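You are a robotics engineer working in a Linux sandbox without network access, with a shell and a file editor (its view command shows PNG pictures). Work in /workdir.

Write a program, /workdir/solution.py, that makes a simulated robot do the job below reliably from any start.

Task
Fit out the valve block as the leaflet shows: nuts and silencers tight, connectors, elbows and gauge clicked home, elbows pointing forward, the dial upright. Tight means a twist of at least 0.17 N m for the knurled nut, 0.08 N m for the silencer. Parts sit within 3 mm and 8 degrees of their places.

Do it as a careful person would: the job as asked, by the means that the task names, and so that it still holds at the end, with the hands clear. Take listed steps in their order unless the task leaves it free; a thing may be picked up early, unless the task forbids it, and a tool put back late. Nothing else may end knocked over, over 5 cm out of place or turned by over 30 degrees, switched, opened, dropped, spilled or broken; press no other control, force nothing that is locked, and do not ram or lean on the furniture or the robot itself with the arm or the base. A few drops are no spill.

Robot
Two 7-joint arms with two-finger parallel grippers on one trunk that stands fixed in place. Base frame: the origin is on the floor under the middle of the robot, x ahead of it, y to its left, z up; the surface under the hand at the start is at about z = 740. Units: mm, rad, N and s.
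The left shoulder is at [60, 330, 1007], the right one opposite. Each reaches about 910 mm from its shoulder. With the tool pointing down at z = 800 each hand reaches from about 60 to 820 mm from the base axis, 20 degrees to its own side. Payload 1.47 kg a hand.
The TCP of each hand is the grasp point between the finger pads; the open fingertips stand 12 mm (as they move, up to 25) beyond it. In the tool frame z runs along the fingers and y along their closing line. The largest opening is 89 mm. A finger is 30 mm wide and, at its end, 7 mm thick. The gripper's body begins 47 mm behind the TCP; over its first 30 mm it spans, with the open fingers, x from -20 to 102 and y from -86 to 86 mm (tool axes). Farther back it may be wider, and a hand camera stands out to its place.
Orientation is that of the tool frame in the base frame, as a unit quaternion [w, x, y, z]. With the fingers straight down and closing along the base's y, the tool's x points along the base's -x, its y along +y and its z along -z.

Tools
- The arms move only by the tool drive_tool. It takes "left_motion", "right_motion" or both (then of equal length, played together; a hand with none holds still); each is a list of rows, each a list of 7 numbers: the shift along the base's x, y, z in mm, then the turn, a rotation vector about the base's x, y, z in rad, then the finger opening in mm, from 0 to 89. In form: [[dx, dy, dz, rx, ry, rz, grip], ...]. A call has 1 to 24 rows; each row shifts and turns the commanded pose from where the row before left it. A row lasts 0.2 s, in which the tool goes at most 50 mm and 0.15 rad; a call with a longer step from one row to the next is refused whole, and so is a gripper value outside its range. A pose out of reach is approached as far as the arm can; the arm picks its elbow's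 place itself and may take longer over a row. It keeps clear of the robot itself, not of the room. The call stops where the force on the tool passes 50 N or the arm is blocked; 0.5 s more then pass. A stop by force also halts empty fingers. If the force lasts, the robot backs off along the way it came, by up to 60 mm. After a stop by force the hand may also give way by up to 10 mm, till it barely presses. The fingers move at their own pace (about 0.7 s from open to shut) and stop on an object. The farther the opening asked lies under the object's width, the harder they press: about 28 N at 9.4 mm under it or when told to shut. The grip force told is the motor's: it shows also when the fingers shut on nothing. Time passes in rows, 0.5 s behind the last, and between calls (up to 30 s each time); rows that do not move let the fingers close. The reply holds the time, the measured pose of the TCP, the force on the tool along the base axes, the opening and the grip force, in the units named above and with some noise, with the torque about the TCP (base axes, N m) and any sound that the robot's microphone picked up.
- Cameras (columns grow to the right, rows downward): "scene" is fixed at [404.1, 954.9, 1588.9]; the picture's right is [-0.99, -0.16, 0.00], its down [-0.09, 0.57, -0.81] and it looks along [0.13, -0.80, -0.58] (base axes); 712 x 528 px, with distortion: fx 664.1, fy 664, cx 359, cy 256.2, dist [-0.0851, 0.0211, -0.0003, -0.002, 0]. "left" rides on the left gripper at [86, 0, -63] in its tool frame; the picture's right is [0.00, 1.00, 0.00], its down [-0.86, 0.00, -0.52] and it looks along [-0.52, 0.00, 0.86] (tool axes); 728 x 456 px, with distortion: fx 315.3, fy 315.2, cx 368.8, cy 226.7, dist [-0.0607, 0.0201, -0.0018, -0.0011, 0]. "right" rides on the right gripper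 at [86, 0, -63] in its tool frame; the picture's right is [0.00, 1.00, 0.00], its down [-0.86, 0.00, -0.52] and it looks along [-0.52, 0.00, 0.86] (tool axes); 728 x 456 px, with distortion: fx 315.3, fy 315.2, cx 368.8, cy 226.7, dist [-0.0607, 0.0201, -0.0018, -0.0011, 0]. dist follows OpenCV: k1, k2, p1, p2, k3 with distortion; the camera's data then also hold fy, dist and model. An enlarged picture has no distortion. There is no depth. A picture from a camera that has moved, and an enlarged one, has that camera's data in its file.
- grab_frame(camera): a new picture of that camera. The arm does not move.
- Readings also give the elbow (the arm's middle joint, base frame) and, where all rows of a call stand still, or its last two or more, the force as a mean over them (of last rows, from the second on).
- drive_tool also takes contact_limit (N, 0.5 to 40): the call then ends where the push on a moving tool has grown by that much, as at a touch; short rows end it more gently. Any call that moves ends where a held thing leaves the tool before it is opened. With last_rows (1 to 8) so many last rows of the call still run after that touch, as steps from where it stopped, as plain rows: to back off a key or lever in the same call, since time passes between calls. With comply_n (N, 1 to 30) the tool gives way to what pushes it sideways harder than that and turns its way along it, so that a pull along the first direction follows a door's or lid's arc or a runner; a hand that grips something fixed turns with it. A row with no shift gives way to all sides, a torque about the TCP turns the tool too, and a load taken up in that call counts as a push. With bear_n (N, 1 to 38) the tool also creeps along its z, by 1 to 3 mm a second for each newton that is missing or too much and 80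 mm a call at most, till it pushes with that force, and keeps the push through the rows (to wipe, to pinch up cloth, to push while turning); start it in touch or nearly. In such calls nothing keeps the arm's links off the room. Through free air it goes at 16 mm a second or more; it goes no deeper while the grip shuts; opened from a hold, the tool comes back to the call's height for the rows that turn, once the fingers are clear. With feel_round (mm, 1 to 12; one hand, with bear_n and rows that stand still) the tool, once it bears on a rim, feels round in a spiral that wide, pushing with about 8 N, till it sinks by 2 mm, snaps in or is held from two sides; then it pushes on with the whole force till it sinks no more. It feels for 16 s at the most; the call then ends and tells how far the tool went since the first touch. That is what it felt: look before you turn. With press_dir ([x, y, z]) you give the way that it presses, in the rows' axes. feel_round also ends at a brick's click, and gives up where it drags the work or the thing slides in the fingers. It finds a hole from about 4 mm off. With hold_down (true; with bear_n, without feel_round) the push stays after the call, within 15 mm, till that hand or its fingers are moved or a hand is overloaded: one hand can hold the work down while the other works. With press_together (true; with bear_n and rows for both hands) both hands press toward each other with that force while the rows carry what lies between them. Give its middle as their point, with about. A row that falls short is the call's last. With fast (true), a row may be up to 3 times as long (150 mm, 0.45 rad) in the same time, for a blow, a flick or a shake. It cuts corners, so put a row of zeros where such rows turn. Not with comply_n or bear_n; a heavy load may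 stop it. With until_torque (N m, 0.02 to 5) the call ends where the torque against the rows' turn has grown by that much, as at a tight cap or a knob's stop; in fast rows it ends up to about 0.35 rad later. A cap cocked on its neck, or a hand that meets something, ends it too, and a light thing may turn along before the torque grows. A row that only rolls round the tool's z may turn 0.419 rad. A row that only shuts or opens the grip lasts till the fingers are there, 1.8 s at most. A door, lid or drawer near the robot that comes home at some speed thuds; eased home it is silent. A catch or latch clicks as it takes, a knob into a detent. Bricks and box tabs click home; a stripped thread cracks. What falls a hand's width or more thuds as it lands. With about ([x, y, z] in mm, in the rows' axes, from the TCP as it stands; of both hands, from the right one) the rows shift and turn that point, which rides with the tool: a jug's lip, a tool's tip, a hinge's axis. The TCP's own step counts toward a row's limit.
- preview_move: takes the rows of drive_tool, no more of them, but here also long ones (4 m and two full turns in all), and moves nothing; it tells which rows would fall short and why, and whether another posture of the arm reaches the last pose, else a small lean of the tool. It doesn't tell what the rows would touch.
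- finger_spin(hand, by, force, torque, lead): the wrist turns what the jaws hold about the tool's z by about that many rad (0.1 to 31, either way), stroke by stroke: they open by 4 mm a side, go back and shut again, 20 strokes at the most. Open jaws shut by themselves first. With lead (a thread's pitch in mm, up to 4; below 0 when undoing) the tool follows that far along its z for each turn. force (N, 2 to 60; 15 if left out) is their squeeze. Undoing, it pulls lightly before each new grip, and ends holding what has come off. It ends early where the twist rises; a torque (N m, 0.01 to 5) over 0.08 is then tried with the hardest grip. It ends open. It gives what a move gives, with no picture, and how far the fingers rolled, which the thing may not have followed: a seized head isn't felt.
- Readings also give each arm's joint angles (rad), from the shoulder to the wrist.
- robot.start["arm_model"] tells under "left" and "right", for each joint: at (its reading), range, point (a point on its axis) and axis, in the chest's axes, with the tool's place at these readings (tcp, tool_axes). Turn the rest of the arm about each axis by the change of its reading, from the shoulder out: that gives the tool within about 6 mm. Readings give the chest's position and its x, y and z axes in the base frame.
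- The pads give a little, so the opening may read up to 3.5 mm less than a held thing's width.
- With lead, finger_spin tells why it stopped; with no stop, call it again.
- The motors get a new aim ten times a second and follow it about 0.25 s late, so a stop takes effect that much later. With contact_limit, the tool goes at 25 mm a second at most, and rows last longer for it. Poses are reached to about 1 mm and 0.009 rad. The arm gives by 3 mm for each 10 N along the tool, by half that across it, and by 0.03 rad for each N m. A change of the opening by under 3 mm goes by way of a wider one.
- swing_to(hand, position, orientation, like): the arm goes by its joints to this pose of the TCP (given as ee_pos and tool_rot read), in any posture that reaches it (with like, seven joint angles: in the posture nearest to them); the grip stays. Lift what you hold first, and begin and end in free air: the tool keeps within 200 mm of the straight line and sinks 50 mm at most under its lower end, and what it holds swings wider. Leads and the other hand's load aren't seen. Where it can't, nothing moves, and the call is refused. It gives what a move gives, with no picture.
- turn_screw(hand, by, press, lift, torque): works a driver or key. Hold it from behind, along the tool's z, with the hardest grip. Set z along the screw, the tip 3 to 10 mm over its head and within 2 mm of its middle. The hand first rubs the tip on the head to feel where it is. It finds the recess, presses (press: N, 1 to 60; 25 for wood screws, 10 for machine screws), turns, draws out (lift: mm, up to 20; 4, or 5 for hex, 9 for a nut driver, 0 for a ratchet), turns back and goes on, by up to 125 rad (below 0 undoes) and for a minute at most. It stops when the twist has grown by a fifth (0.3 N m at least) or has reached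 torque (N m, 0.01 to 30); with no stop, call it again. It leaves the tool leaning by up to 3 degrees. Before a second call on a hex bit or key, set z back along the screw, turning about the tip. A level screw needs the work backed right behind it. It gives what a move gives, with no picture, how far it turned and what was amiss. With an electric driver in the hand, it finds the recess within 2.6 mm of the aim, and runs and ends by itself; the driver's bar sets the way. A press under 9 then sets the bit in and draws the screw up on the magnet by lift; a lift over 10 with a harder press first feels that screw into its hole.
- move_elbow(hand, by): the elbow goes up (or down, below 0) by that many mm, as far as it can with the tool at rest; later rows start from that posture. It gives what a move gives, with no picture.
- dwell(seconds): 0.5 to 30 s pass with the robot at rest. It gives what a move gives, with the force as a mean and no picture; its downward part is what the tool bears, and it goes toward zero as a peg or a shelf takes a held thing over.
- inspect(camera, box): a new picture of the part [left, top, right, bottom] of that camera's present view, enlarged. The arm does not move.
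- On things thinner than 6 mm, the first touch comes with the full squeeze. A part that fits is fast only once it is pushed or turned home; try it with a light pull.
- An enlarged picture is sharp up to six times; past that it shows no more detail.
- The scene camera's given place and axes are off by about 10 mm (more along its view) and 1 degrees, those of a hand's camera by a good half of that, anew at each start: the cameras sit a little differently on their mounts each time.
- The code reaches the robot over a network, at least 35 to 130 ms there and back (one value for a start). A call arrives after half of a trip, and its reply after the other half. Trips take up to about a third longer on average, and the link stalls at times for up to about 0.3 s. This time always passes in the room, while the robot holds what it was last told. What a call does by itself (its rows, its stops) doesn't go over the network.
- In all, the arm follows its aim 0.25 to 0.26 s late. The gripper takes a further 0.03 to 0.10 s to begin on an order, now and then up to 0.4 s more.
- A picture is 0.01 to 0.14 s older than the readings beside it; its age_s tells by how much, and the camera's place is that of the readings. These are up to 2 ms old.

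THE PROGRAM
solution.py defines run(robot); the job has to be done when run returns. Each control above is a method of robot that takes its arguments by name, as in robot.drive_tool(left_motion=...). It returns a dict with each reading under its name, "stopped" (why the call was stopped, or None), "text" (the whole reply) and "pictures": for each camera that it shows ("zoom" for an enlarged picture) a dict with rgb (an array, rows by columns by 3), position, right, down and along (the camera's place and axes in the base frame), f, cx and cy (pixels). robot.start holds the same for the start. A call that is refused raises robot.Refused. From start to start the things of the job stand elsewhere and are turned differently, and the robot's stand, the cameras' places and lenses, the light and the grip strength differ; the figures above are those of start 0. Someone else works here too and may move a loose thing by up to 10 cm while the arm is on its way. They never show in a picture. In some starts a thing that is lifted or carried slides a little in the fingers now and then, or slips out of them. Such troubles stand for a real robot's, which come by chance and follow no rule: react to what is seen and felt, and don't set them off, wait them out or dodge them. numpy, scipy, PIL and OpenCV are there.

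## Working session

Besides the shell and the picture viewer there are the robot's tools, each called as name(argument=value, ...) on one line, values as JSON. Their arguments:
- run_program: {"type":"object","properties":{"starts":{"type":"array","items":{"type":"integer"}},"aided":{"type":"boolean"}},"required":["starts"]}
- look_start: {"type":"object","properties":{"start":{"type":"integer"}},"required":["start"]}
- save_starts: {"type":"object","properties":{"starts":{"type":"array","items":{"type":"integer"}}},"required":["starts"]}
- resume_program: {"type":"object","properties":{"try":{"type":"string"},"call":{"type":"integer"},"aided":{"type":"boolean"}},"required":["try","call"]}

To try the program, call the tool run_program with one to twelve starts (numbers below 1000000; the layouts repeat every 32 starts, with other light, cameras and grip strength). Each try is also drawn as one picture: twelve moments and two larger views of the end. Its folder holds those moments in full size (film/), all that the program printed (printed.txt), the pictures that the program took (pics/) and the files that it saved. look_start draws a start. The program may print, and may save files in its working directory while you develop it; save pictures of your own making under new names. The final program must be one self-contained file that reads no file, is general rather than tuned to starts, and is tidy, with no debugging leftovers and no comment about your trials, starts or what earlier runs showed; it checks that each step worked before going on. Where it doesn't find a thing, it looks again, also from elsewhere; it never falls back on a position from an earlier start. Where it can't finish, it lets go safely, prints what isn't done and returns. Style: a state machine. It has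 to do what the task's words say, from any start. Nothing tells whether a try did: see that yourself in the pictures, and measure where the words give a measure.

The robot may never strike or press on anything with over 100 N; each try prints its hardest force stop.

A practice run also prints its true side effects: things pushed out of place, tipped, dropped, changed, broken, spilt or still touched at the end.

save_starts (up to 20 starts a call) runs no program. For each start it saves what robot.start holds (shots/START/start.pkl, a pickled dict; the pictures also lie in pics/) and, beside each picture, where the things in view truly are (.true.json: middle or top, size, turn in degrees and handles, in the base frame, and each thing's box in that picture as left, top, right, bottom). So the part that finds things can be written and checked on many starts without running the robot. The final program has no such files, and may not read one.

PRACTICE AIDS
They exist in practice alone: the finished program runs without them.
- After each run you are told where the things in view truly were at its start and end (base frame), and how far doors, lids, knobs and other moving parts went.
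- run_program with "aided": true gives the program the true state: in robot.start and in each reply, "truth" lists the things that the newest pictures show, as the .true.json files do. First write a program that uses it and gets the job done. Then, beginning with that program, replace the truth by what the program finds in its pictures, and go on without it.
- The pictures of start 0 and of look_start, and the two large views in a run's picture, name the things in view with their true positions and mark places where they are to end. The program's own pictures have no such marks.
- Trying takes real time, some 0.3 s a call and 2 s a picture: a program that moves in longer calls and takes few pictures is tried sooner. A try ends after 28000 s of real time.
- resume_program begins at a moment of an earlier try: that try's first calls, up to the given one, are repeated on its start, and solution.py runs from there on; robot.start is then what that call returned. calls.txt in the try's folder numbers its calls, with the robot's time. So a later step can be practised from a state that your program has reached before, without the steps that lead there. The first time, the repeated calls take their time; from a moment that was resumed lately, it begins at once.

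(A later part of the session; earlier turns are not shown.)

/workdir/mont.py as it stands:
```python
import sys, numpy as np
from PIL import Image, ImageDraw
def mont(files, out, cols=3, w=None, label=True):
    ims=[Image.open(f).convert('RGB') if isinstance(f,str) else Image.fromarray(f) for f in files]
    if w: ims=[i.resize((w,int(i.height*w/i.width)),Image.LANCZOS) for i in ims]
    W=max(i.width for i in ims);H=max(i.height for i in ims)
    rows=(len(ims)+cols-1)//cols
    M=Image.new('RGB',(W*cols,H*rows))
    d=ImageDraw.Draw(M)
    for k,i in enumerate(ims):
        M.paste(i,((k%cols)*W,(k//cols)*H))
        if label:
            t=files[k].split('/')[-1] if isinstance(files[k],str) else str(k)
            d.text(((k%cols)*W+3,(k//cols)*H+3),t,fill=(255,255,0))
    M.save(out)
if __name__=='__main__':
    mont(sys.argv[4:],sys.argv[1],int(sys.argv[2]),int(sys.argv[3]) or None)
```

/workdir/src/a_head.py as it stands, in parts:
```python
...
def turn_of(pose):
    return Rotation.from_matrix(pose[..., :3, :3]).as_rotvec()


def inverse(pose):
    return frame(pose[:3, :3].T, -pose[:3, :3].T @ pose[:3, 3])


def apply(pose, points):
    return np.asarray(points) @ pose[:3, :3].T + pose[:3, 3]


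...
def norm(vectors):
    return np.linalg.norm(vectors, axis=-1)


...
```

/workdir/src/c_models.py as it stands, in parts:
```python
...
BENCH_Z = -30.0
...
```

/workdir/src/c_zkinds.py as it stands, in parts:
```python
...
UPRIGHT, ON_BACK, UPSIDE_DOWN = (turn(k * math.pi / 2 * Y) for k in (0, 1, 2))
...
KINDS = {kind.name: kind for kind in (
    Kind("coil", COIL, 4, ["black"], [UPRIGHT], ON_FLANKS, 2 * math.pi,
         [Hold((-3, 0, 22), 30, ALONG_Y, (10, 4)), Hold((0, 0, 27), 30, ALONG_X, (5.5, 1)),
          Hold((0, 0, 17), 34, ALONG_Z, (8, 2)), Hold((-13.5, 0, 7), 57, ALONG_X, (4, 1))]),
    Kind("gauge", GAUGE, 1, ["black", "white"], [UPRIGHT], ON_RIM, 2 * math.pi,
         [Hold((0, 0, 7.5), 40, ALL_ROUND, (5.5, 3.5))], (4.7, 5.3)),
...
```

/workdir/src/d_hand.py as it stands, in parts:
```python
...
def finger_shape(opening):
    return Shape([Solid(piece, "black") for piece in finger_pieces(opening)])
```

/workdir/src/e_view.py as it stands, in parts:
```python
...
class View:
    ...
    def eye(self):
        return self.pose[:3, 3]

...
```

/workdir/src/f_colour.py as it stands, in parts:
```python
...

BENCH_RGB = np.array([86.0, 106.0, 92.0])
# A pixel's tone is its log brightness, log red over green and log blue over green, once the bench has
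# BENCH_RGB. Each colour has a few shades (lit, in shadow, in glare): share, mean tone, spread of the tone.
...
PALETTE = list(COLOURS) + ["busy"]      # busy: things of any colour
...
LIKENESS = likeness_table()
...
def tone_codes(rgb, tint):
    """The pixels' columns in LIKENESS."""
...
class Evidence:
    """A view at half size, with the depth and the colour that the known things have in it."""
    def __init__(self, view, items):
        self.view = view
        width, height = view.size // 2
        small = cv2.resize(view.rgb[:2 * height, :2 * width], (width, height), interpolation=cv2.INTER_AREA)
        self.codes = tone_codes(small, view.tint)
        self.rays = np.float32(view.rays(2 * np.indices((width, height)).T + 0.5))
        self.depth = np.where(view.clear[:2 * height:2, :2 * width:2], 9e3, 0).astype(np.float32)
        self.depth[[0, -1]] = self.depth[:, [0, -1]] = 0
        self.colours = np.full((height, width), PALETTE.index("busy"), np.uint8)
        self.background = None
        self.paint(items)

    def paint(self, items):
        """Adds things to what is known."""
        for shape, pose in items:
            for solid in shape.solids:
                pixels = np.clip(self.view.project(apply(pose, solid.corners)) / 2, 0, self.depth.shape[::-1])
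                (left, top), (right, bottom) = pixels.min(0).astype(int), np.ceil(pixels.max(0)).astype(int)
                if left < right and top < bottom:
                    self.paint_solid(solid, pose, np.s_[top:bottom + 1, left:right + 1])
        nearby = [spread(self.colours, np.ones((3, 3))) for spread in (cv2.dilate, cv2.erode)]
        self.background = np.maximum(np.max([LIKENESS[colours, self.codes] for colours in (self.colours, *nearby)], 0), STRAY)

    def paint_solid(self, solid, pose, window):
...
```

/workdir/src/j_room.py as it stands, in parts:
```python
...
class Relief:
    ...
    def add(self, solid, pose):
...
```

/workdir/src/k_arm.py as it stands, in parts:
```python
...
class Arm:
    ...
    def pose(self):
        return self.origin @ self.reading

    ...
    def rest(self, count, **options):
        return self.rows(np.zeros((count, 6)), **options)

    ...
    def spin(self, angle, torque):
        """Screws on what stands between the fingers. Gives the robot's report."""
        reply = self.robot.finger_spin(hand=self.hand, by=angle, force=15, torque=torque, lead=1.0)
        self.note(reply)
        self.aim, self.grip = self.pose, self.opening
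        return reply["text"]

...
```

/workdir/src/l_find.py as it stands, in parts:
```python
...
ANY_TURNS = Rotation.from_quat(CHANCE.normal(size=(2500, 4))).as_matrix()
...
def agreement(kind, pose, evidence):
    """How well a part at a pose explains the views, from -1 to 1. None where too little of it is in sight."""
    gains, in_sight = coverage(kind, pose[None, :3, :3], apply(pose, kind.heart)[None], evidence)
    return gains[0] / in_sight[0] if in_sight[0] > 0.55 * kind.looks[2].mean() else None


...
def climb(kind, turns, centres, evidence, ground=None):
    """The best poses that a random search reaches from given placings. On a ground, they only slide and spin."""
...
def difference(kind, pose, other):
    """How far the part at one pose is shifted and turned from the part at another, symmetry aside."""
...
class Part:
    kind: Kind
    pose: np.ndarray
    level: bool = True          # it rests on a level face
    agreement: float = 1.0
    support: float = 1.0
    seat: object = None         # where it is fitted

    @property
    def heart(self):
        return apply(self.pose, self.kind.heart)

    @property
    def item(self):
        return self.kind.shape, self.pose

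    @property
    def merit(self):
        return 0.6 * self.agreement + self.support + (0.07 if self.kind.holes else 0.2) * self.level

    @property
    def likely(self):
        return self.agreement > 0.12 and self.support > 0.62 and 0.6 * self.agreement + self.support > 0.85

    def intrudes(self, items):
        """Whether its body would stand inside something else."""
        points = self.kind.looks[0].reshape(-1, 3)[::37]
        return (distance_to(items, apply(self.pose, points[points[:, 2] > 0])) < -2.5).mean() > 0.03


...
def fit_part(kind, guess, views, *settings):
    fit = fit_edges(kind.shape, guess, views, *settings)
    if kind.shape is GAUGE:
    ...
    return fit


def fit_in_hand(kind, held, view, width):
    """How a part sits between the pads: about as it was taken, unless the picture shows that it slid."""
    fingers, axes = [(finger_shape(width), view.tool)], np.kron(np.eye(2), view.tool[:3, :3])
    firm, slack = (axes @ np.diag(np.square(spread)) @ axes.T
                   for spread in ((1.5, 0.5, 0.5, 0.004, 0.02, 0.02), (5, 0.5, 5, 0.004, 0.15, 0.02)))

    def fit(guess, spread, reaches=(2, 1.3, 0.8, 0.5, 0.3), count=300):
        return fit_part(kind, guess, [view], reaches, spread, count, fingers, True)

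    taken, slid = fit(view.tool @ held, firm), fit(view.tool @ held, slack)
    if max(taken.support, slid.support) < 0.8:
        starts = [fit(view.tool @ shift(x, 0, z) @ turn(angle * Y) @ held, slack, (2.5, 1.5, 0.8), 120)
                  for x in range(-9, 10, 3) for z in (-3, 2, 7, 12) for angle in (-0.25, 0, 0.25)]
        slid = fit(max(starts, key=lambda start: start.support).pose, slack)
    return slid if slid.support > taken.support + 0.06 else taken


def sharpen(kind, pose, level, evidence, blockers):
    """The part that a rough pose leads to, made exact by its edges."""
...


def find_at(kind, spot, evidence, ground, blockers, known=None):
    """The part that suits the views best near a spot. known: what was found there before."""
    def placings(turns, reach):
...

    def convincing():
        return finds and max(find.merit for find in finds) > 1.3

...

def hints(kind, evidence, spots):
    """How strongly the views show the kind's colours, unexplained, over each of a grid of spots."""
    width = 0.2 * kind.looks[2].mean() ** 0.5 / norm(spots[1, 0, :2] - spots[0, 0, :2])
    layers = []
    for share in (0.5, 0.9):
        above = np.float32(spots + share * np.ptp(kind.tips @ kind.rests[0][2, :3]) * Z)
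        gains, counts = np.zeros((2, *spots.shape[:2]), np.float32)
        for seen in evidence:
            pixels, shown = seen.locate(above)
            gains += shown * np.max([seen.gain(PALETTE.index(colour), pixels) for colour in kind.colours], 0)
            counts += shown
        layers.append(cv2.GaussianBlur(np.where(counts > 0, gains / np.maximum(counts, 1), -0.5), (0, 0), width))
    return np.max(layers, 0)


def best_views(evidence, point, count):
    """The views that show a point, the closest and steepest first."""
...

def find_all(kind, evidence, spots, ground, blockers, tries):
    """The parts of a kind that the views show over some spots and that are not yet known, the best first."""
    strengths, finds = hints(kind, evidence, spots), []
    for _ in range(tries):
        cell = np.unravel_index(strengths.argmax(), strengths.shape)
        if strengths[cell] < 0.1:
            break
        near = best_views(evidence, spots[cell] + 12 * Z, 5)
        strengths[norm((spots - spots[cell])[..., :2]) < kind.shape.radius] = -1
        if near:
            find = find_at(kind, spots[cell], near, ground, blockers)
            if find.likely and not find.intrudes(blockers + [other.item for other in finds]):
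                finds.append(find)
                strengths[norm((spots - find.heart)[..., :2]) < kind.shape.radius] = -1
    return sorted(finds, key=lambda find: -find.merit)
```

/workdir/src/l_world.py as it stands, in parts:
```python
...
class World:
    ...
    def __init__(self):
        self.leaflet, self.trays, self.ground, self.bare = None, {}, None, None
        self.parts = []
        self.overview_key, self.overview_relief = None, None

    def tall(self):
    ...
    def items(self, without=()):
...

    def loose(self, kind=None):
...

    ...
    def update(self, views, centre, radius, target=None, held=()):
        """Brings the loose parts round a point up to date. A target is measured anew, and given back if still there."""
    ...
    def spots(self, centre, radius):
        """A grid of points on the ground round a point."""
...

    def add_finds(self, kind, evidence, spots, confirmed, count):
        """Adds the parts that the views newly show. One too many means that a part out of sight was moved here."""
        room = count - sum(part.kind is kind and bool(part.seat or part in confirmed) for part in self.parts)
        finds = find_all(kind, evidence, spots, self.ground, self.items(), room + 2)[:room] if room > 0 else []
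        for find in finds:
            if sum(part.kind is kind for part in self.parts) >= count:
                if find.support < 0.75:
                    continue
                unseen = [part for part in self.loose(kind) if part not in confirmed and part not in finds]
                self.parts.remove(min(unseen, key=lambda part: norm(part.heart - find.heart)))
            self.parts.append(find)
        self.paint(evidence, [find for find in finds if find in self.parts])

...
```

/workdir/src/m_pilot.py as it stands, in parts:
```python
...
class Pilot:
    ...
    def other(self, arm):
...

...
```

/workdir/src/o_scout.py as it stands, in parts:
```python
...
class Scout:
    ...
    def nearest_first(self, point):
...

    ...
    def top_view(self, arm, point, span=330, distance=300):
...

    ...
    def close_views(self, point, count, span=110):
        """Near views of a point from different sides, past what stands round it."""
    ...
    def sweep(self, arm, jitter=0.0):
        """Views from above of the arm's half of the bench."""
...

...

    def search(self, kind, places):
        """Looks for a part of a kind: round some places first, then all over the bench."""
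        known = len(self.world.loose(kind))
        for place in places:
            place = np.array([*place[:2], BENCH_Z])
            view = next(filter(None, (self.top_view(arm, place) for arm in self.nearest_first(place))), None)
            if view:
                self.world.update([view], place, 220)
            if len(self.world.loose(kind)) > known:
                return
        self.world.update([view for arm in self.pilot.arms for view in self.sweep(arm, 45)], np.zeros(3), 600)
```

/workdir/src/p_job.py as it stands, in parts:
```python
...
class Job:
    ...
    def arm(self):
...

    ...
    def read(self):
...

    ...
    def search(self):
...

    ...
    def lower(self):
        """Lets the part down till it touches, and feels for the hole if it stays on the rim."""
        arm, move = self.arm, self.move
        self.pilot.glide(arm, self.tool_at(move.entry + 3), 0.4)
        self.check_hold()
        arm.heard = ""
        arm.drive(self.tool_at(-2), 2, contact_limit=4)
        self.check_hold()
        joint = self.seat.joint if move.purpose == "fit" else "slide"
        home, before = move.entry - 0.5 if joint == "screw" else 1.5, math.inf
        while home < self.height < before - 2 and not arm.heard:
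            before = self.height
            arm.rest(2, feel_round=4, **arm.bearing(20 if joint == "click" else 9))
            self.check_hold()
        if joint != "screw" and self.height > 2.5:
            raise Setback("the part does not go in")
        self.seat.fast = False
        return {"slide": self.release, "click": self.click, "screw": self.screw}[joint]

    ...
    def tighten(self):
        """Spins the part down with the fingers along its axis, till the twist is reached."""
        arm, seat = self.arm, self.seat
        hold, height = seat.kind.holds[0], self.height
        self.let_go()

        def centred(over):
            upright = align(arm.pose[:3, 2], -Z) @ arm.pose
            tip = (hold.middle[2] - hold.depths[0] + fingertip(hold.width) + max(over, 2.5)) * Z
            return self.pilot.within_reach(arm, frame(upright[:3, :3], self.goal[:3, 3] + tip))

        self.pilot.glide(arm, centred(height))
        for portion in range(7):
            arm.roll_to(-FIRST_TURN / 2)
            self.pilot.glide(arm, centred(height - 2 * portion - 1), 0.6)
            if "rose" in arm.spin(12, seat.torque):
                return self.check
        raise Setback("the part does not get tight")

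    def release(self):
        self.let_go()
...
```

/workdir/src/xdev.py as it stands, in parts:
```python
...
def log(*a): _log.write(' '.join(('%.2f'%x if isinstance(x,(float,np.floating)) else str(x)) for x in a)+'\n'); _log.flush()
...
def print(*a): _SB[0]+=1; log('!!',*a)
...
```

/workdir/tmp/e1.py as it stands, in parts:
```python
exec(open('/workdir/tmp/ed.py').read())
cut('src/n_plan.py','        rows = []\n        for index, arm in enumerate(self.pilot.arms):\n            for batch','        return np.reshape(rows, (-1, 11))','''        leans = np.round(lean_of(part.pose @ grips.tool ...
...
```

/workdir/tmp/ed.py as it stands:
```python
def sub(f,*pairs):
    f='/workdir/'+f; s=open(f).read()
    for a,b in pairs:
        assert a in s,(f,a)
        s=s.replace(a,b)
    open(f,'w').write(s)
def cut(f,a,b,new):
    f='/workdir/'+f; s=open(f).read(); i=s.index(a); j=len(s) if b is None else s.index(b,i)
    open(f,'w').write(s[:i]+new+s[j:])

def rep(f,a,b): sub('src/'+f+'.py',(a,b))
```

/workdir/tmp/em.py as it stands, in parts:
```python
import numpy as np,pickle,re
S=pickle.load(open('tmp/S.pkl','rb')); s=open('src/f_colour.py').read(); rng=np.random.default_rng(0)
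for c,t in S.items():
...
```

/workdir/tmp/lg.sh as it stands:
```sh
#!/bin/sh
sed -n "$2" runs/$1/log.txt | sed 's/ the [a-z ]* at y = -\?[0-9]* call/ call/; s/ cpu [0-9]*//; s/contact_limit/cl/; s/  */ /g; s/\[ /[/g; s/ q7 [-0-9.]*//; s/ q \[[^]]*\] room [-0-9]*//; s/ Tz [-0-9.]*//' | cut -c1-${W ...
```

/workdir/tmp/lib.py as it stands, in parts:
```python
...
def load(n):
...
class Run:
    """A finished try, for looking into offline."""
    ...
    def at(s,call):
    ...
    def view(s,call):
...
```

View /workdir/tmp/m.png

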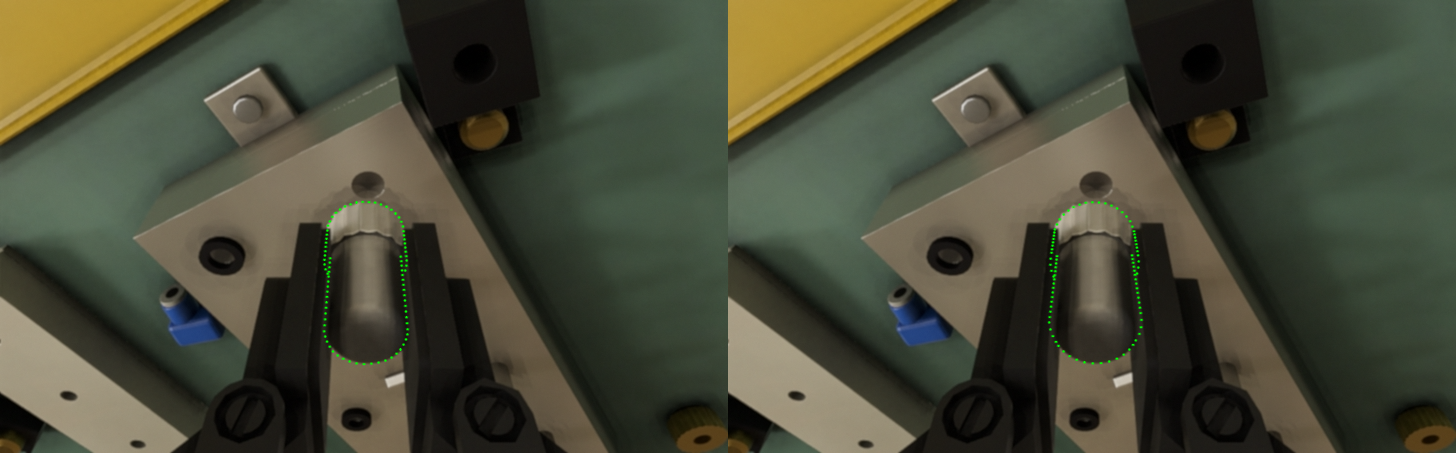

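```bash
cd /workdir; cat src/d_hand.py; cat > tmp/inhand.py <<'E'
exec(open('/workdir/tmp/lib.py').read())
def variant(kind, held, view, width, narrow):
    fingers, axes = [(finger_shape(width-narrow), view.tool)], np.kron(np.eye(2), view.tool[:3, :3])
    firm, slack = (axes @ np.diag(np.square(spread)) @ axes.T for spread in ((1.5, 0.5, 0.5, 0.004, 0.02, 0.02), (5, 0.5, 5, 0.004, 0.15, 0.02)))
    return [fit_part(kind, view.tool@held, [view], (2, 1.3, 0.8, 0.5, 0.3), s, 300, fingers, True) for s in (firm,slack)]
rows=[]
for d in sys.argv[1:]:
    r=Run(d)
    if len(r.files)<len(r.views): continue
    seen=set()
    for f in r.fits:
        c=f['calls'][0]
        if not f['in_hand'] or c in seen: continue
        seen.add(c); v=r.view(c); k=KINDS[f['name']]; held=inverse(v.tool)@f['guess']; row=[d,c,k.name]
        for narrow in (0,3):
            for g in variant(k,held,v,f['width'],narrow):
                row.append([g.support,g.in_sight,*((apply(g.pose,k.shape.centre)-apply(f['guess'],k.shape.centre))@v.tool[:3,:3]),np.degrees(turn_of(g.pose@inverse(f['guess']))@v.tool[:3,:3])[1],*((g.pose-f['guess'])[:3,3]@v.tool[:3,:3])])
        rows.append(row)
pickle.dump(rows,open('/workdir/tmp/inhand_%s.pkl'%sys.argv[1],'wb'))
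E
(python3 tmp/inhand.py $(cd runs; ls -d 023_* 018_start[245]) & python3 tmp/inhand.py $(cd runs; ls -d 021_* 018_start{6,7,10}); wait); cat > tmp/t1.py <<'E'
import pickle,glob,numpy as np
np.set_printoptions(suppress=True,precision=2,linewidth=190)
rows=sum((pickle.load(open(f,'rb')) for f in glob.glob('/workdir/tmp/inhand_*.pkl')),[])
for k in sorted({r[2] for r in rows}):
    A=np.array([r[3:] for r in rows if r[2]==k]); print(k,len(A))
    for i,nm in enumerate(('firm0','slack0','firm3','slack3')): print('  ',nm,'sup',np.percentile(A[:,i,0],[5,50]),'mean',A[:,i,1:6].mean(0),'sd',A[:,i,2:6].std(0))
print()
for r in rows:
    A=np.array(r[3:])
    if A[1,0]>A[0,0]+.06 or A[3,0]>A[2,0]+.06: print(r[:3],*['%.2f %s'%(a[0],a[[2,4,5]].round(1)) for a in A])
E
python3 tmp/t1.py
```

```text
# ---------------------------------------------------------------------------------- the hand

CAMERA_IN_TOOL = frame(np.array([[0, -0.85603, -0.51693], [1, 0, 0], [0, -0.51693, 0.85603]]), (86, 0, -63))
WIDEST = 89.0


def fingertip(opening):
    """How far the fingertips stand beyond the TCP: they ride on links 55 mm long."""
    return math.sqrt(55 ** 2 - (opening / 2 - 9) ** 2) - 30


def finger_pieces(opening):
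    """Corners of the pads, their backs and the links, in the tool frame."""
    tip, gap = fingertip(opening), opening / 2
    knee_y, knee_z = 51 + 0.44 * opening, -35 - 0.35 * opening
    link = [(x, y, z) for x in (-13, 13) for y, z in
            ((gap + 3, tip - 46), (gap + 13, tip - 39), (knee_y, knee_z + 2), (knee_y, knee_z - 6), (30, -85))]
    left = [box((-15, 15), (gap, gap + 7), (tip - 40, tip)),
            box((-8, 8), (gap + 6, gap + 13), (tip - 46, tip - 7.5)), np.array(link)]
    return left + [piece * (1, -1, 1) for piece in left]


HAND_BODY = [np.vstack([box((-25, 25), (-50, 50), (-48, -47)), box((-36, 36), (-46, 46), (-150, -120))]),
             rod(39, -215, -150, sides=8),
             box((-56, -30), (-18, 18), (-122, -79)),
             box((72, 107), (-15, 15), (-97, -57)),
             np.vstack([box((30, 40), (-8, 8), (-128, -114)), box((72, 82), (-8, 8), (-97, -83))])]


def skin(pieces, spacing):
    """Points along the edges and across the faces of convex pieces."""
    points = []
    for corners in pieces:
        triangles = corners[ConvexHull(corners).simplices]
        for start, end in zip(triangles.reshape(-1, 3), np.roll(triangles, 1, 1).reshape(-1, 3)):
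            points.append(np.linspace(start, end, int(norm(end - start) / spacing) + 2))
    points = np.vstack(pieces + points)
    return points[np.unique((points / (0.8 * spacing)).round(), axis=0, return_index=True)[1]]


@functools.lru_cache(None)
def hand_points(opening):
    """Points all over the hand, widely spaced."""
    return skin(finger_pieces(opening) + HAND_BODY, 20)


@functools.lru_cache(None)
def pad_points(opening):
    """Points on the pads and their backs, closely spaced."""
    pieces = finger_pieces(opening)
    return skin(pieces[:2] + pieces[3:5], 4)


@functools.lru_cache(None)
def body_points(opening):
    """Points on the rest of the hand."""
    return np.vstack([skin(finger_pieces(opening)[2::3], 10), skin(HAND_BODY, 16)])


def finger_shape(opening):
    return Shape([Solid(piece, "black") for piece in finger_pieces(opening)])


blue elbow 46
   firm0 sup [0.81 0.95] mean [ 0.46 -0.16  0.13  0.27  0.29] sd [0.63 0.35 0.12 0.3 ]
   slack0 sup [0.89 0.96] mean [ 0.46 -1.35  0.1   1.48  1.51] sd [0.88 0.31 0.88 1.57]
   firm3 sup [0.78 0.97] mean [ 0.32 -0.07  0.07  0.18  0.24] sd [0.62 0.28 0.1  0.24]
   slack3 sup [0.84 0.98] mean [ 0.32 -1.    0.09  1.15  1.76] sd [1.18 0.25 0.83 1.95]
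coil 47
   firm0 sup [0.83 0.9 ] mean [ 0.52 -0.45  0.19  0.06 -0.54] sd [0.43 0.27 0.25 0.18]
   slack0 sup [0.83 0.9 ] mean [ 0.52 -0.46  0.18  0.07 -0.77] sd [0.44 0.27 0.48 0.38]
   firm3 sup [0.87 0.9 ] mean [ 0.44 -0.42  0.12  0.02 -0.58] sd [0.44 0.21 0.25 0.16]
   slack3 sup [0.87 0.9 ] mean [ 0.44 -0.4   0.12  0.   -0.93] sd [0.46 0.22 0.49 0.46]
connector 47
   firm0 sup [0.75 0.86] mean [ 0.72 -0.14  0.19  0.03  0.36] sd [0.58 0.23 0.3  0.52]
   slack0 sup [0.75 0.86] mean [ 0.7  -0.7   0.16  0.67  0.95] sd [0.83 0.22 0.97 2.17]
   firm3 sup [0.78 0.89] mean [ 0.57 -0.08  0.17 -0.09  0.2 ] sd [0.62 0.22 0.32 0.49]
   slack3 sup [0.8  0.89] mean [ 0.53 -0.35  0.17  0.22  0.32] sd [1.04 0.21 0.96 1.85]
gauge 15
   firm0 sup [0.92 0.95] mean [0.7  0.12 0.14 0.05 0.18] sd [0.41 0.2  0.26 0.35]
   slack0 sup [0.93 0.95] mean [0.7  0.11 0.14 0.06 0.17] sd [0.45 0.21 0.42 0.45]
   firm3 sup [0.97 0.98] mean [ 0.57  0.22  0.14 -0.06  0.17] sd [0.42 0.19 0.25 0.35]
   slack3 sup [0.97 0.98] mean [ 0.57  0.33  0.14 -0.15  0.24] sd [0.47 0.2  0.42 0.43]
nut 47
   firm0 sup [0.93 0.97] mean [ 0.57 -0.24  0.13  0.19 -0.03] sd [0.63 0.28 0.2  0.21]
   slack0 sup [0.92 0.97] mean [ 0.58 -1.04  0.11  0.91 -0.65] sd [0.52 0.28 0.76 0.27]
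   firm3 sup [0.92 0.97] mean [ 0.42 -0.16  0.11  0.13  0.01] sd [0.67 0.26 0.15 0.23]
   slack3 sup [0.93 0.98] mean [ 0.42 -1.04  0.1   0.91 -0.63] sd [0.48 0.26 0.66 0.25]
red elbow 45
   firm0 sup [0.78 0.95] mean [ 0.48 -0.26  0.14  0.27  0.33] sd [0.54 0.32 0.11 0.3 ]
   slack0 sup [0.88 0.95] mean [ 0.48 -1.35  0.11  1.35  1.42] sd [1.   0.28 0.85 1.6 ]
   firm3 sup [0.7  0.97] mean [ 0.33 -0.15  0.11  0.17  0.29] sd [0.52 0.26 0.09 0.3 ]
   slack3 sup [0.89 0.97] mean [ 0.33 -0.97  0.11  0.99  1.95] sd [1.28 0.24 0.99 1.61]
silencer 26
   firm0 sup [0.84 0.95] mean [ 0.38 -0.19  0.18  0.19 -0.4 ] sd [0.42 0.18 0.12 0.33]
   slack0 sup [0.81 0.92] mean [ 0.37  4.54  0.11 -4.5  -9.16] sd [2.35 0.16 2.45 4.47]
   firm3 sup [0.89 0.98] mean [ 0.19 -0.18  0.12  0.19 -0.51] sd [0.39 0.17 0.12 0.34]
   slack3 sup [0.92 0.98] mean [ 0.19 -0.38  0.12  0.34 -0.93] sd [0.47 0.16 0.37 0.95]

['021_start1', 330, 'nut'] 0.95 [2.2 0.9 0.6] 0.97 [-0.6  3.7 -1. ] 0.90 [2.5 0.7 0.7] 0.96 [-0.3  3.4 -0.8]
['021_start1', 737, 'connector'] 0.57 [-1.2  0.2 -0.4] 0.58 [-1.4  0.3 -6.7] 0.57 [-1.   0.2 -0.6] 0.63 [-4.5  3.4 -1.4]
['021_start1', 782, 'connector'] 0.74 [ 0.1 -0.  -0.5] 0.77 [  0.6  -0.1 -10. ] 0.76 [ 0.2  0.1 -0.6] 0.86 [ -1.7   1.7 -10.9]
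['021_start1', 940, 'blue elbow'] 0.82 [0.3 0.2 0.1] 0.96 [-1.   2.2  1.9] 0.84 [0.4 0.2 0.1] 0.93 [-0.7  1.9  2.1]
['021_start8', 634, 'blue elbow'] 0.80 [1.  0.3 0.3] 0.96 [-0.8  3.3  4.2] 0.77 [1.1 0.2 0.3] 0.87 [0.3 1.8 4.5]
['021_start8', 679, 'red elbow'] 0.90 [-0.3  0.3  0.2] 0.94 [-2.6  2.7  1.5] 0.90 [-0.2  0.2 -0.1] 0.97 [-2.2  2.3  2.6]
['021_start9', 171, 'coil'] 0.76 [ 0.4  0.4 -0.1] 0.84 [-0.5  1.9  1.4] 0.81 [ 0.4  0.3 -0.1] 0.89 [-0.4  1.9  1.3]
['021_start9', 814, 'red elbow'] 0.60 [ 1.7  0.2 -0.1] 0.74 [-1.6  3.4 -5.1] 0.40 [ 1.7  0.2 -0.1] 0.39 [ 3.  -1.6 -2.6]
['023_start1', 978, 'blue elbow'] 0.74 [ 2.1  0.3 -0.1] 0.94 [-1.6  5.2  2.4] 0.67 [2.2 0.3 0.2] 0.80 [1.5 1.7 4.7]
['023_start12', 521, 'blue elbow'] 0.91 [-0.4  0.3  0.5] 0.93 [-3.   2.4 -1.5] 0.91 [-0.4  0.2  0.3] 0.99 [-3.   2.4 -1.4]
['023_start12', 710, 'blue elbow'] 0.88 [-0.2  0.2  0.8] 0.96 [-1.2  0.9  5.1] 0.85 [0.1 0.1 0.5] 0.98 [-1.   0.7  5.5]
['023_start13', 791, 'blue elbow'] 0.66 [ 1.5  0.2 -0.1] 0.65 [ 1.3  0.4 -0.6] 0.63 [ 1.4  0.2 -0. ] 0.70 [ 3.4 -2.2 -5.9]
['023_start13', 814, 'blue elbow'] 0.89 [-0.5  0.4  0. ] 0.92 [-3.   2.5  3. ] 0.81 [-0.4  0.1 -0.1] 0.97 [-2.8  2.3  3.1]
['023_start13', 880, 'red elbow'] 0.77 [-0.5  0.2 -0.1] 0.95 [-3.4  3.1  2.4] 0.66 [-0.4  0.1 -0.1] 0.97 [-3.1  2.8  2.7]
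['023_start13', 1026, 'red elbow'] 0.86 [-0.2  0.  -0.2] 0.92 [-1.1  1.5  4.2] 0.90 [-0.3  0.  -0.1] 0.98 [-0.8  1.3  4.8]
['023_start14', 407, 'connector'] 0.81 [-0.4  0.2 -0.3] 0.90 [-2.4  2.4  1.8] 0.90 [-0.4  0.2 -0.5] 0.86 [-1.1  0.9  0. ]
['023_start15', 63, 'silencer'] 0.84 [-0.1  0.2 -0.6] 0.93 [  6.2  -6.2 -11.6] 0.99 [-0.1  0.3 -0.8] 0.99 [-0.2  0.3 -1.8]
['023_start15', 534, 'connector'] 0.79 [-0.3 -0.   0.8] 0.86 [-1.2  0.9  1.9] 0.91 [-0.3 -0.1  0.8] 0.89 [-0.6  0.2  1.5]
```

```bash
cd /workdir; python3 - <<'E'
import glob,re,numpy as np
for kind in ('silencer','nut'):
    H=[]
    for f in sorted(glob.glob('runs/0(18|21|23)_*/log.txt') or sum((glob.glob('runs/0%s_*/log.txt'%n) for n in (18,21,23)),[])):
        L=open(f).read().split('\n')
        for i,l in enumerate(L):
            if l.startswith('# screw the '+kind):
                a=[float(x) for x in re.search(r'rel \[(.*?)\]',L[i-1]).group(1).split()]; b=[float(x) for x in re.search(r'rel \[(.*?)\]',L[i+1]).group(1).split()]
                H.append((a[2],np.hypot(*a[:2]),b[2],'feel' in L[i-1]))
    H=np.array(H); print(kind,len(H),np.sort(H[:,0]).round(1),'lat',np.sort(H[:,1]).round(1)[-8:],H[:,3].sum())
E
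W=170 tmp/lg.sh 023_start13 '1140,1168p'
```

```text
silencer 36 [3.3 3.6 3.8 3.8 3.8 3.9 3.9 4.  4.  4.  4.  4.  4.  4.  4.1 4.1 4.1 4.1
 4.1 4.2 4.2 4.2 4.2 4.2 4.2 4.2 4.3 4.4 4.4 4.5 4.5 5.6 7.  7.2 9.3 9.8] lat [0.5 0.5 0.7 0.7 0.7 2.5 3.4 5.8] 4.0
nut 71 [ 5.   5.9  6.   6.2  6.4  6.4  6.5  6.5  6.5  6.6  6.6  6.6  6.6  6.6
  6.6  6.7  6.7  6.7  6.8  6.8  6.8  6.8  6.8  6.8  6.8  6.8  6.8  6.8
  6.9  6.9  6.9  6.9  6.9  6.9  7.   7.   7.   7.   7.   7.1  7.1  7.1
  7.1  7.2  7.2  7.2  7.3  7.3  7.3  7.5  7.6  8.5  8.6  9.2  9.4  9.5
  9.6  9.6  9.7  9.7  9.8  9.8  9.8  9.8  9.9  9.9 10.  10.  10.  10.
 10. ] lat [0.9 1.1 1.1 1.1 1.1 1.1 1.6 1.6] 6.0
 821 drive r {'cl': 15} t1834 [-38.3 80.9 57.2] F [-0.2 0.3 0.2] w 25.90 | stops so far: 1, the hardest at 50 N
 822 swing r t1835 [-38.4 80.8 73.8] F [0.3 -0.4 0.6] w 25.90 | stops so far: 1, the hardest at 50 N
 823 drive r t1836 [-38.1 81. 74.2] F [0.9 -0.2 0.4] w 88.80 | stops so far: 1, the hardest at 50 N
 pic 824 r eye [56. 79. 148.] at [-39. 81. 15.]
 fit blue elbow 1 0.98 0.44 [-0.3 0.46 -0.66] [-0.03 -0. -1.06]
# choose call 824
# examine call 824
 825 swing r t1838 [-68.2 90.7 68. ] F [0.3 -0.9 -0.2] w 88.80 | stops so far: 1, the hardest at 50 N
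 pic 826 r eye [19. 125. 143.] at [-75. 89. -23.]
 827 swing r t1840 [-72.3 82. 67.6] F [0.3 0.1 0. ] w 88.80 | stops so far: 1, the hardest at 50 N
 pic 828 r eye [-39. -5. 142.] at [-75. 89. -23.]
 fit red elbow 2 0.92 0.56 [-0.69 -0.43 -0.51] [-0. -0. 0.36]
 part [-75.32 88.23 -23.67] tilt 90 True 0.57 0.92 move right ground 26.60 (6.0, 6.0) lean [0. 0.] tool [-6.3 20.33 27. ] goal [-140.76 14.07 -3. ]
# approach call 828
 829 drive r t1846 [-72.3 82.1 67.8] F [0.2 -0.5 -0.4] w 38.30 | stops so far: 1, the hardest at 50 N
 830 swing r t1848 [-85.5 99.8 64.8] F [-0.1 -0.1 -1. ] w 38.30 | stops so far: 1, the hardest at 50 N
 831 swing r t1849 [-85.4 100.1 31.3] F [0.3 -0.6 -0.4] w 38.30 | stops so far: 1, the hardest at 50 N
 pic 832 r eye [-9. 47. 106.] at [-75. 88. -24.]
 fit red elbow 1 0.97 0.33 [-0.37 -0.57 -0.07] [0. -0. -0.09]
 833 swing r t1850 [-85.5 100. 31.4] F [-0.7 -0.5 0.3] w 38.30 | stops so far: 1, the hardest at 50 N
 834 swing r t1850 [-85.5 100. 31.4] F [0.2 -0.5 -0.1] w 38.30 | stops so far: 1, the hardest at 50 N
 835 swing r t1851 [-86.3 98.4 30.2] F [0.2 0.6 -0.7] w 38.30 | stops so far: 1, the hardest at 50 N
 836 swing r t1852 [-85.7 99.8 31.6] F [0.2 0. -0.1] w 38.30 | stops so far: 1, the hardest at 50 N
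# grasp call 836
 837 drive r {'cl': 5} t1853 [-85.3 99.9 24.2] F [-0.4 -0.9 1.5] w 38.30 STOP row 4: | stops so far: 1, the hardest at 50 N
!! the red elbow at y = 27: a finger met something on the way down
# recover call 837
 838 drive r {'cl': 15} t1854 [-86. 100.5 30.9] F [-1.6 -0.7 0. ] w 38.30 | stops so far: 1, the hardest at 50 N
 839 swing r t1855 [-86.5 100.2 71.6] F [-0.5 0. -1. ] w 38.30 | stops so far: 1, the hardest at 50 N
```

```bash
cd /workdir; python3 - <<'E'
import glob,re,numpy as np
for f in sum((glob.glob('runs/0%s_*/log.txt'%n) for n in (18,21,23)),[]):
    L=open(f).read().split('\n')
    for i,l in enumerate(L):
        if l.startswith('# screw the silencer'):
            a=[float(x) for x in re.search(r'rel \[(.*?)\]',L[i-1]).group(1).split()]
            if a[2]>5 and '23_start15' not in f:
                print(f,i)
                for m in L[i-14:i+22]:
                    if 'swing' not in m and 'pic' not in m: print(re.sub(r' +',' ',re.sub(r'Tz \S+|q \[.*?\] room \S+','',m))[:200])
E
```

```text
runs/018_start4/log.txt 86
 61 drive r t103 [-66.1 58. 55.6] rel [-94.61 -72.03 16.37] F [-0.3 0.6 0.3] w 18.10 q7 -0.5 
 62 drive r t106 [ 27. 129.4 59.9] rel [-1.61 -0.65 20.65] F [ 0.9 0.4 -0.8] w 18.10 q7 -0.1 
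# aim the silencer at y = 130 call 63 cpu 21
 fit silencer hand 0.54 0.36 [ 0.49 0.03 -0.14] [-0. 0.38 -0.01]
 fit silencer hand 0.81 0.33 [ 2.53 -0.1 -2.67] [ 0.01 1.12 -0.03]
 fit fixture 1 0.96 0.25 [-0.6 0.4 0.18] [ 0.01 -0.01 0.01]
# lower the silencer at y = 130 call 64 cpu 22
 68 drive r {'contact_limit': 4} t112 [ 27. 130.1 43.9] rel [1.06 0.65 7.11] F [ 5.1 2.4 -3.5] w 17.40 q7 -0.1 STOP row 4: 
 69 drive r {'feel_round': 4, 'bear_n': 9} t129 [ 26.9 130.2 43.8] rel [0.33 0.28 6.98] F [-0.1 1.2 6.9] w 17.40 q7 -0.1 | the right tool went since the first touch: [0.2, 0.9, -0.4]
# screw the silencer at y = 130 call 69 cpu 22
 70 drive r {'bear_n': 5} t133 [ 26.9 129.6 43.4] rel [-0.64 -1.06 6.57] F [ 1.5 -1.1 4.7] w 17.40 q7 2.2 
# tighten the silencer at y = 130 call 70 cpu 22
 71 drive r t135 [ 26.9 129.6 43. ] F [-0.3 -0.6 -0.4] w 30.80 q7 2.2 
 76 finge r {'by': 12, 'torque': 0.13} t185 [ 27.5 130.1 43.5] F [-0.1 0.6 1.2] w 27.40 q7 1.8 | fingers rolled: 12.008 / strokes: 5
 78 finge r {'by': 12, 'torque': 0.13} t240 [ 26.9 129.8 41.2] F [ 0.3 -0.6 0.2] w 27.40 q7 -0.2 STOP the twist at the wrist rose to the torque asked for | fingers rolled: 10.716 / strokes: 6
# check the silencer at y = 130 call 78 cpu 22
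 79 drive r {'contact_limit': 15} t241 [ 26.9 131.1 67.9] F [ 0.1 -0.6 -0.8] w 27.40 q7 -0.2 
 81 drive r t244 [ 26.6 130.9 73.2] F [ 0.1 -0.7 0.2] w 88.90 q7 -0.3 
 fit silencer 1 0.86 0.58 [ 0.07 -0.18 0.14] [ 0.01 0.02 -1.3 ]
# choose the silencer at y = 130 call 82 cpu 22
# examine the silencer at y = -130 call 82 cpu 22
runs/018_start4/log.txt 135
# carry the silencer at y = -130 call 93 cpu 23
 94 drive r {'contact_limit': 15} t258 [ 81.7 -118.9 23.5] rel [ 54.45 10.21 -16.13] F [ 0.4 -0.2 -0.3] w 18.10 q7 -2.2 
 95 drive r t263 [ 42. -126.7 57.4] rel [12.95 2.87 17.84] F [1. 0.1 0.3] w 18.10 q7 -0.6 
 96 drive r t265 [ 29.5 -130.8 61.1] rel [ 0.2 -0.66 21.56] F [ 0.3 -0.5 -0.8] w 18.10 q7 -0.2 
# aim the silencer at y = -130 call 97 cpu 23
 fit silencer hand 0.71 0.36 [-0.24 0.22 0.03] [-0. -0.16 0.01]
 fit silencer hand 0.89 0.33 [ 4.01 0.18 -4.06] [-0.02 -8.46 -0.19]
 fit fixture 1 0.96 0.21 [-0.14 0.08 0.18] [-0. 0.02 0.03]
# lower the silencer at y = -130 call 98 cpu 23
 100 drive r {'contact_limit': 4} t269 [ 23.2 -130. 45.5] rel [ 1.28 -0.23 10.41] F [2.5 0.7 0.3] w 17.60 q7 0.0 STOP row 2: 
 101 drive r {'feel_round': 4, 'bear_n': 9} t278 [ 24.5 -130. 44.8] rel [ 3.35 -0.17 9.84] F [ 0.9 0. -0.4] w 17.60 q7 0.0 STOP row 2: it sank and bears again, or is held from two sides; the commanded
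# screw the silencer at y = -130 call 101 cpu 23
 102 drive r {'bear_n': 5} t282 [ 31.3 -127.5 44.1] rel [-2.77 -1.54 9.36] F [-14.2 0. 5.2] w 17.60 q7 2.4 
# tighten the silencer at y = -130 call 102 cpu 23
 103 drive r t284 [ 31.2 -127.5 44. ] F [ 0.5 0.7 -1. ] w 30.30 q7 2.4 
 105 finge r {'by': 12, 'torque': 0.13} t331 [ 28.5 -129.3 45.6] F [-0.1 0.4 0.3] w 26.20 q7 1.9 | fingers rolled: 12.008 / strokes: 5
 107 finge r {'by': 12, 'torque': 0.13} t385 [ 28.1 -129.6 43.9] F [-0.3 0. -0.5] w 26.20 q7 -0.2 STOP the twist at the wrist rose to the torque asked for | fingers rolled: 10.402 / strokes: 6
# check the silencer at y = -130 call 107 cpu 23
 108 drive r {'contact_limit': 15} t387 [ 27.8 -128.5 69. ] F [-0.5 1. 0.3] w 26.20 q7 -0.2 
 110 drive r t389 [ 27.6 -128.5 74. ] F [-0.6 0. 0.3] w 88.80 q7 -0.3 
 fit silencer 1 0.84 0.46 [ 0.12 0.06 -0.17] [ 0.02 0.01 -2.29]
# choose the silencer at y = -130 call 111 cpu 23
# examine the coil at y = 81 call 111 cpu 23
 fit coil 1 0.95 0.56 [-0.46 0.57 -0.13] [-0.01 0.02 -0.09]
 part [-70.81 414.45 -16.19] tilt 0 True 0.89 0.95 move left ground 30 (6.0, 6.0) lean [0. 0.] tool [-3. 0. 36.67] goal [-143.83 63.39 -10. ]
# approach the coil at y = 81 call 114 cpu 24
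runs/018_start10/log.txt 135
 93 drive r t244 [ 28.3 -130.9 61.6] rel [ 0.05 -1.04 22.25] F [0.3 0. 0.3] w 17.70 q7 -0.1 
# aim the silencer at y = -130 call 94 cpu 24
 fit silencer hand 0.87 0.36 [0.6 0. 0.01] [ 0.01 -0.14 0.02]
 fit silencer hand 0.94 0.34 [ 2.48 0.12 -2.26] [ 0.02 -5.44 0.12]
 fit fixture 1 0.99 0.20 [-0.39 -0.74 0.12] [0.02 0.03 0.01]
# lower the silencer at y = -130 call 95 cpu 24
 100 drive r {'contact_limit': 4} t250 [ 24.2 -131.5 44.6] rel [0.97 0.26 7.72] F [ 0.9 -0.5 -0.7] w 17.70 q7 -0.1 STOP row 4: 
 101 drive r {'feel_round': 4, 'bear_n': 9} t255 [ 25.8 -130.9 44.1] rel [2.44 0.68 7.2 ] F [ 0.7 0.2 -1.1] w 17.70 q7 -0.1 STOP row 2: it sank and bears again, or is held from two sides; the commande
# screw the silencer at y = -130 call 101 cpu 24
 102 drive r {'bear_n': 5} t259 [ 29.5 -129. 43.7] rel [-1.32 -1.56 6.84] F [-8.1 -2.6 4.3] w 17.70 q7 2.3 
# tighten the silencer at y = -130 call 102 cpu 24
 103 drive r t261 [ 29.4 -129. 43.7] F [ 0.1 0.6 -0.7] w 30.60 q7 2.3 
 106 finge r {'by': 12, 'torque': 0.13} t309 [ 28.1 -130.5 42. ] F [-0.4 0.4 -0.6] w 27.10 q7 1.8 | fingers rolled: 12.008 / strokes: 5
 108 finge r {'by': 12, 'torque': 0.13} t362 [ 27. -130.1 41.6] F [-0.2 -0.7 -0.5] w 27.50 q7 0.6 STOP the twist at the wrist rose to the torque asked for | fingers rolled: 10.542 / strokes: 6
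# check the silencer at y = -130 call 108 cpu 24
 109 drive r {'contact_limit': 15} t364 [ 27.2 -130.5 66.7] F [0.1 0.3 0. ] w 27.50 q7 0.6 
 111 drive r t366 [ 26.9 -130.1 71.5] F [ 0. 0.1 -0.4] w 88.60 q7 0.5 
 fit silencer 1 0.92 0.58 [ 0.08 0.19 -0.06] [ 0.01 -0.01 1.76]
# choose the silencer at y = -130 call 112 cpu 24
# examine the coil at y = 81 call 112 cpu 24
 fit coil 1 0.92 0.57 [ 0.11 -0.38 -0.16] [-0. 0. 0.14]
 part [164.76 280.24 -16.6 ] tilt 0 True 0.84 0.92 move left ground 30 (6.0, 6.0) lean [15. 15.] tool [-6.8 0. 36.17] goal [-143.83 18.39 -10. ]
```

```bash
cd /workdir; python3 - <<'E'
exec(open('/workdir/tmp/ed.py').read())
rep('f_colour','''BENCH_RGB = np.array([86.0, 106.0, 92.0])
''','''BENCH_RGB, RACK_RGB = np.array([86.0, 106.0, 92.0]), np.array([169.0, 164.0, 146.0])
''')
rep('f_colour','''        self.background = None
        self.paint(items)

''','''        self.background = None
        self.paint(items)
        self.balance_rack(small)

    def balance_rack(self, small):
        """Gives the rack its known colour exactly, for a white part differs little from it."""
        cream = PALETTE.index("cream")
        rack = self.colours == cream
        plain = rack & (LIKENESS[cream, self.codes] > 2)
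        if plain.sum() > rack.sum() / 2 + 50:
            self.codes[rack] = tone_codes(small[rack], RACK_RGB / np.median(small[plain], 0))
            self.paint([])

''')
rep('l_find','''    @property
    def likely(self):
        return self.agreement > 0.12 and self.support > 0.62 and 0.6 * self.agreement + self.support > 0.85
''','''    @property
    def likely(self):
        """Whether its colours and its edges both speak for it, or its edges beyond doubt."""
        return (self.agreement > 0.12 and self.support > max(0.62, 0.85 - 0.6 * self.agreement)
                or self.agreement > -0.25 and self.support > 0.88)
''')
rep('l_find','''    fingers, axes = [(finger_shape(width), view.tool)], np.kron(np.eye(2), view.tool[:3, :3])
''','''    fingers = [(finger_shape(width - 3), view.tool)]        # edges close by the pads mislead
    axes = np.kron(np.eye(2), view.tool[:3, :3])
''')
cut('src/l_find.py','''    def convincing():''','''def hints(''','''    def merit(find):
        return find.merit - 0.3 * find.intrudes(blockers) - (not find.likely)

    def convincing():
        return finds and max(find.merit for find in finds) > 1.3

    finds = [sharpen(kind, known.pose, known.level, evidence, blockers)] if known else []
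    yaws = Rotation.from_rotvec(np.arange(500)[:, None] * Z * 2.4).as_matrix()
    for rests in ([UPRIGHT, *kind.rests], [UPSIDE_DOWN, *kind.sides[::len(kind.sides) // 5 + 1]]):
        if not convincing():
            turns = np.vstack([yaws @ rest[:3, :3] for rest in rests])
            pose = climb(kind, *placings(turns, 0.3), evidence[:3], ground)[0]
            finds.append(sharpen(kind, pose, True, evidence, blockers))
    if not convincing():
        poses = [find.pose for find in finds]
        for pose in climb(kind, *placings(ANY_TURNS, 0.2), evidence[:3]):
            if len(poses) < len(finds) + 3 and all(difference(kind, pose, other)[1] > 0.3 for other in poses[len(finds):]):
                poses.append(pose)
        finds += [sharpen(kind, pose, False, evidence, blockers) for pose in poses]
    return max(finds, key=merit)


''')
cut('src/l_find.py','def find_all(',None,'''def find_all(kind, evidence, spots, ground, blockers, tries):
    """The parts of a kind that the views show over some spots and that are not yet known, the best first.

    Also gives the places where its colours show, but no such part could be made out.
    """
    strengths, finds, doubts = hints(kind, evidence, spots), [], []
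    for _ in range(tries):
        cell = np.unravel_index(strengths.argmax(), strengths.shape)
        if strengths[cell] < 0.1:
            break
        near = best_views(evidence, spots[cell] + 12 * Z, 5)
        strengths[norm((spots - spots[cell])[..., :2]) < kind.shape.radius] = -1
        if near:
            find = find_at(kind, spots[cell], near, ground, blockers)
            if find.likely and not find.intrudes(blockers + [other.item for other in finds]):
                finds.append(find)
                strengths[norm((spots - find.heart)[..., :2]) < kind.shape.radius] = -1
            else:
                doubts.append(spots[cell] + 12 * Z)
    return sorted(finds, key=lambda find: -find.merit), doubts


''')
rep('l_world','''        self.parts = []
        self.overview_key''','''        self.parts = []
        self.doubts = {}            # for each kind, where the latest views showed its colours unexplained
        self.overview_key''')
rep('l_world','''        finds = find_all(kind, evidence, spots, self.ground, self.items(), room + 2)[:room] if room > 0 else []
        for find in finds:
''','''        if room <= 0:
            return
        finds, self.doubts[kind] = find_all(kind, evidence, spots, self.ground, self.items(), room + 2)
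        finds = finds[:room]
        for find in finds:
''')
cut('src/o_scout.py','    def search(',None,'''    def searching_views(self, kind, places):
        """Ever other views in which a part may show, each with the middle and the radius of what they cover."""
        for place in places:
            place = np.array([*place[:2], BENCH_Z])
            views = filter(None, (self.top_view(arm, place) for arm in self.nearest_first(place)))
            yield list(itertools.islice(views, 1)), place, 220
        yield [view for arm in self.pilot.arms for view in self.sweep(arm, 45)], np.zeros(3), 600
        for place in self.world.doubts.get(kind, []):
            yield self.close_views(place, 2, 130), place, 70

    def search(self, kind, places):
        """Looks for a part of a kind: round some places, all over the bench, then from close by where in doubt."""
        known = len(self.world.loose(kind))
        for views, centre, radius in self.searching_views(kind, places):
            if views:
                self.world.update(views, centre, radius)
            if len(self.world.loose(kind)) > known:
                return


''')
rep('p_job','''        if joint != "screw" and self.height > 2.5:
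''','''        if self.height > home + (0.3 if joint == "screw" else 1):
''')
rep('p_job','''            if "rose" in arm.spin(12, seat.torque):
                return self.check
''','''            if "rose" in arm.spin(12, seat.torque):
                return self.check
            if arm.opening < hold.width - 5:
                break
''')
E
cat > tmp/t1.py <<'E'
exec(open('/workdir/tmp/lib.py').read())
r=Run('023_start1'); r.at(124)
f=[f for f in r.fits if f['calls'][0]==124][-1]; k=KINDS['silencer']
for cs in ([124,126],[128],[156],[130]):
    r.at(128)
    vs=[r.view(c) for c in cs]; fixed=r.w.items(without=r.w.loose())
    ev=[Evidence(v,fixed) for v in vs]
    print(cs,agreement(k,f['pose'],ev))
    sp=r.w.spots(np.array([-150,22,0]),60); h=hints(k,ev,sp); c=np.unravel_index(h.argmax(),h.shape); print('  hint',h.max(),sp[c])
    r.w.update(vs,np.array([-150,22,-30.]),220); print('  ',[(p.heart,round(p.agreement,2),round(p.support,2),p.level,difference(k,p.pose,f['pose'])) for p in r.w.loose(k)],r.w.doubts.get(k))
r=Run('023_start13'); k=KINDS['coil']
for cs in ([133],[136],[139,141,143,145,147,149,152,154,156,158,160,162]):
  for t in range(2):
    r.at(133); cs=[min(k for k in r.views if k>=c) for c in cs]; t0=time.time()
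    r.w.update([r.view(c) for c in cs],np.array([-100,150,-30.]),220 if len(cs)<2 else 600); print(cs[:2],'%.1f'%(time.time()-t0),[(p.heart.round(),round(p.agreement,2),round(p.support,2),p.level,p.pose[2,:3]) for p in r.w.loose(k) if norm(p.heart-(-110,160,0))<60],r.w.doubts.get(k))
E
python3 tmp/t1.py; cat tmp/all.sh
```

```text
[124, 126] 0.1547689085202863
  hint 0.27839023 [-144.   19.  -10.]
   [(array([-148.33,   23.1 ,    1.06]), np.float64(0.22), np.float32(0.88), False, (np.float64(0.3911624565540857), 0.019461818876852728))] [array([-65.,  21., -18.])]
[128] -0.03277795858371818
  hint 0.122912265 [-141.   19.  -10.]
   [] [array([-140.,   21.,    2.])]
[156] 0.012583151306312839
  hint 0.16779017 [-141.   22.  -10.]
   [] [array([-143.,   21.,    2.])]
[130] -0.08103755798390964
  hint 0.17380828 [-156.    4.  -10.]
   [] [array([-158.,    6.,    2.])]
[133] 0.9 [(array([-104.,  160.,  -15.]), np.float64(0.77), np.float32(0.63), True, array([ 0., -1., -0.]))] [array([-113.,  125.,  -18.])]
[133] 0.6 [(array([-105.,  161.,  -15.]), np.float64(0.77), np.float32(0.74), True, array([ 0., -1., -0.]))] [array([-113.,  125.,  -18.])]
[136] 0.3 [(array([-104.,  163.,  -16.]), np.float64(0.75), np.float32(0.82), False, array([ 0.11, -0.98,  0.15]))] []
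[136] 0.3 [(array([-104.,  162.,  -16.]), np.float64(0.76), np.float32(0.84), False, array([ 0.11, -0.98,  0.16]))] []
[139, 141] 3.4 [] [array([-104.,  168.,  -18.]), array([-110.,  132.,  -18.])]
[139, 141] 3.5 [] [array([-104.,  168.,  -18.]), array([-110.,  132.,  -18.])]
(python3 tmp/det.py 0 2 3 4 5 > tmp/o1 2>&1 & python3 tmp/det.py 6 7 8 9 10 11 > tmp/o2 2>&1; wait); cat tmp/o1 tmp/o2
```

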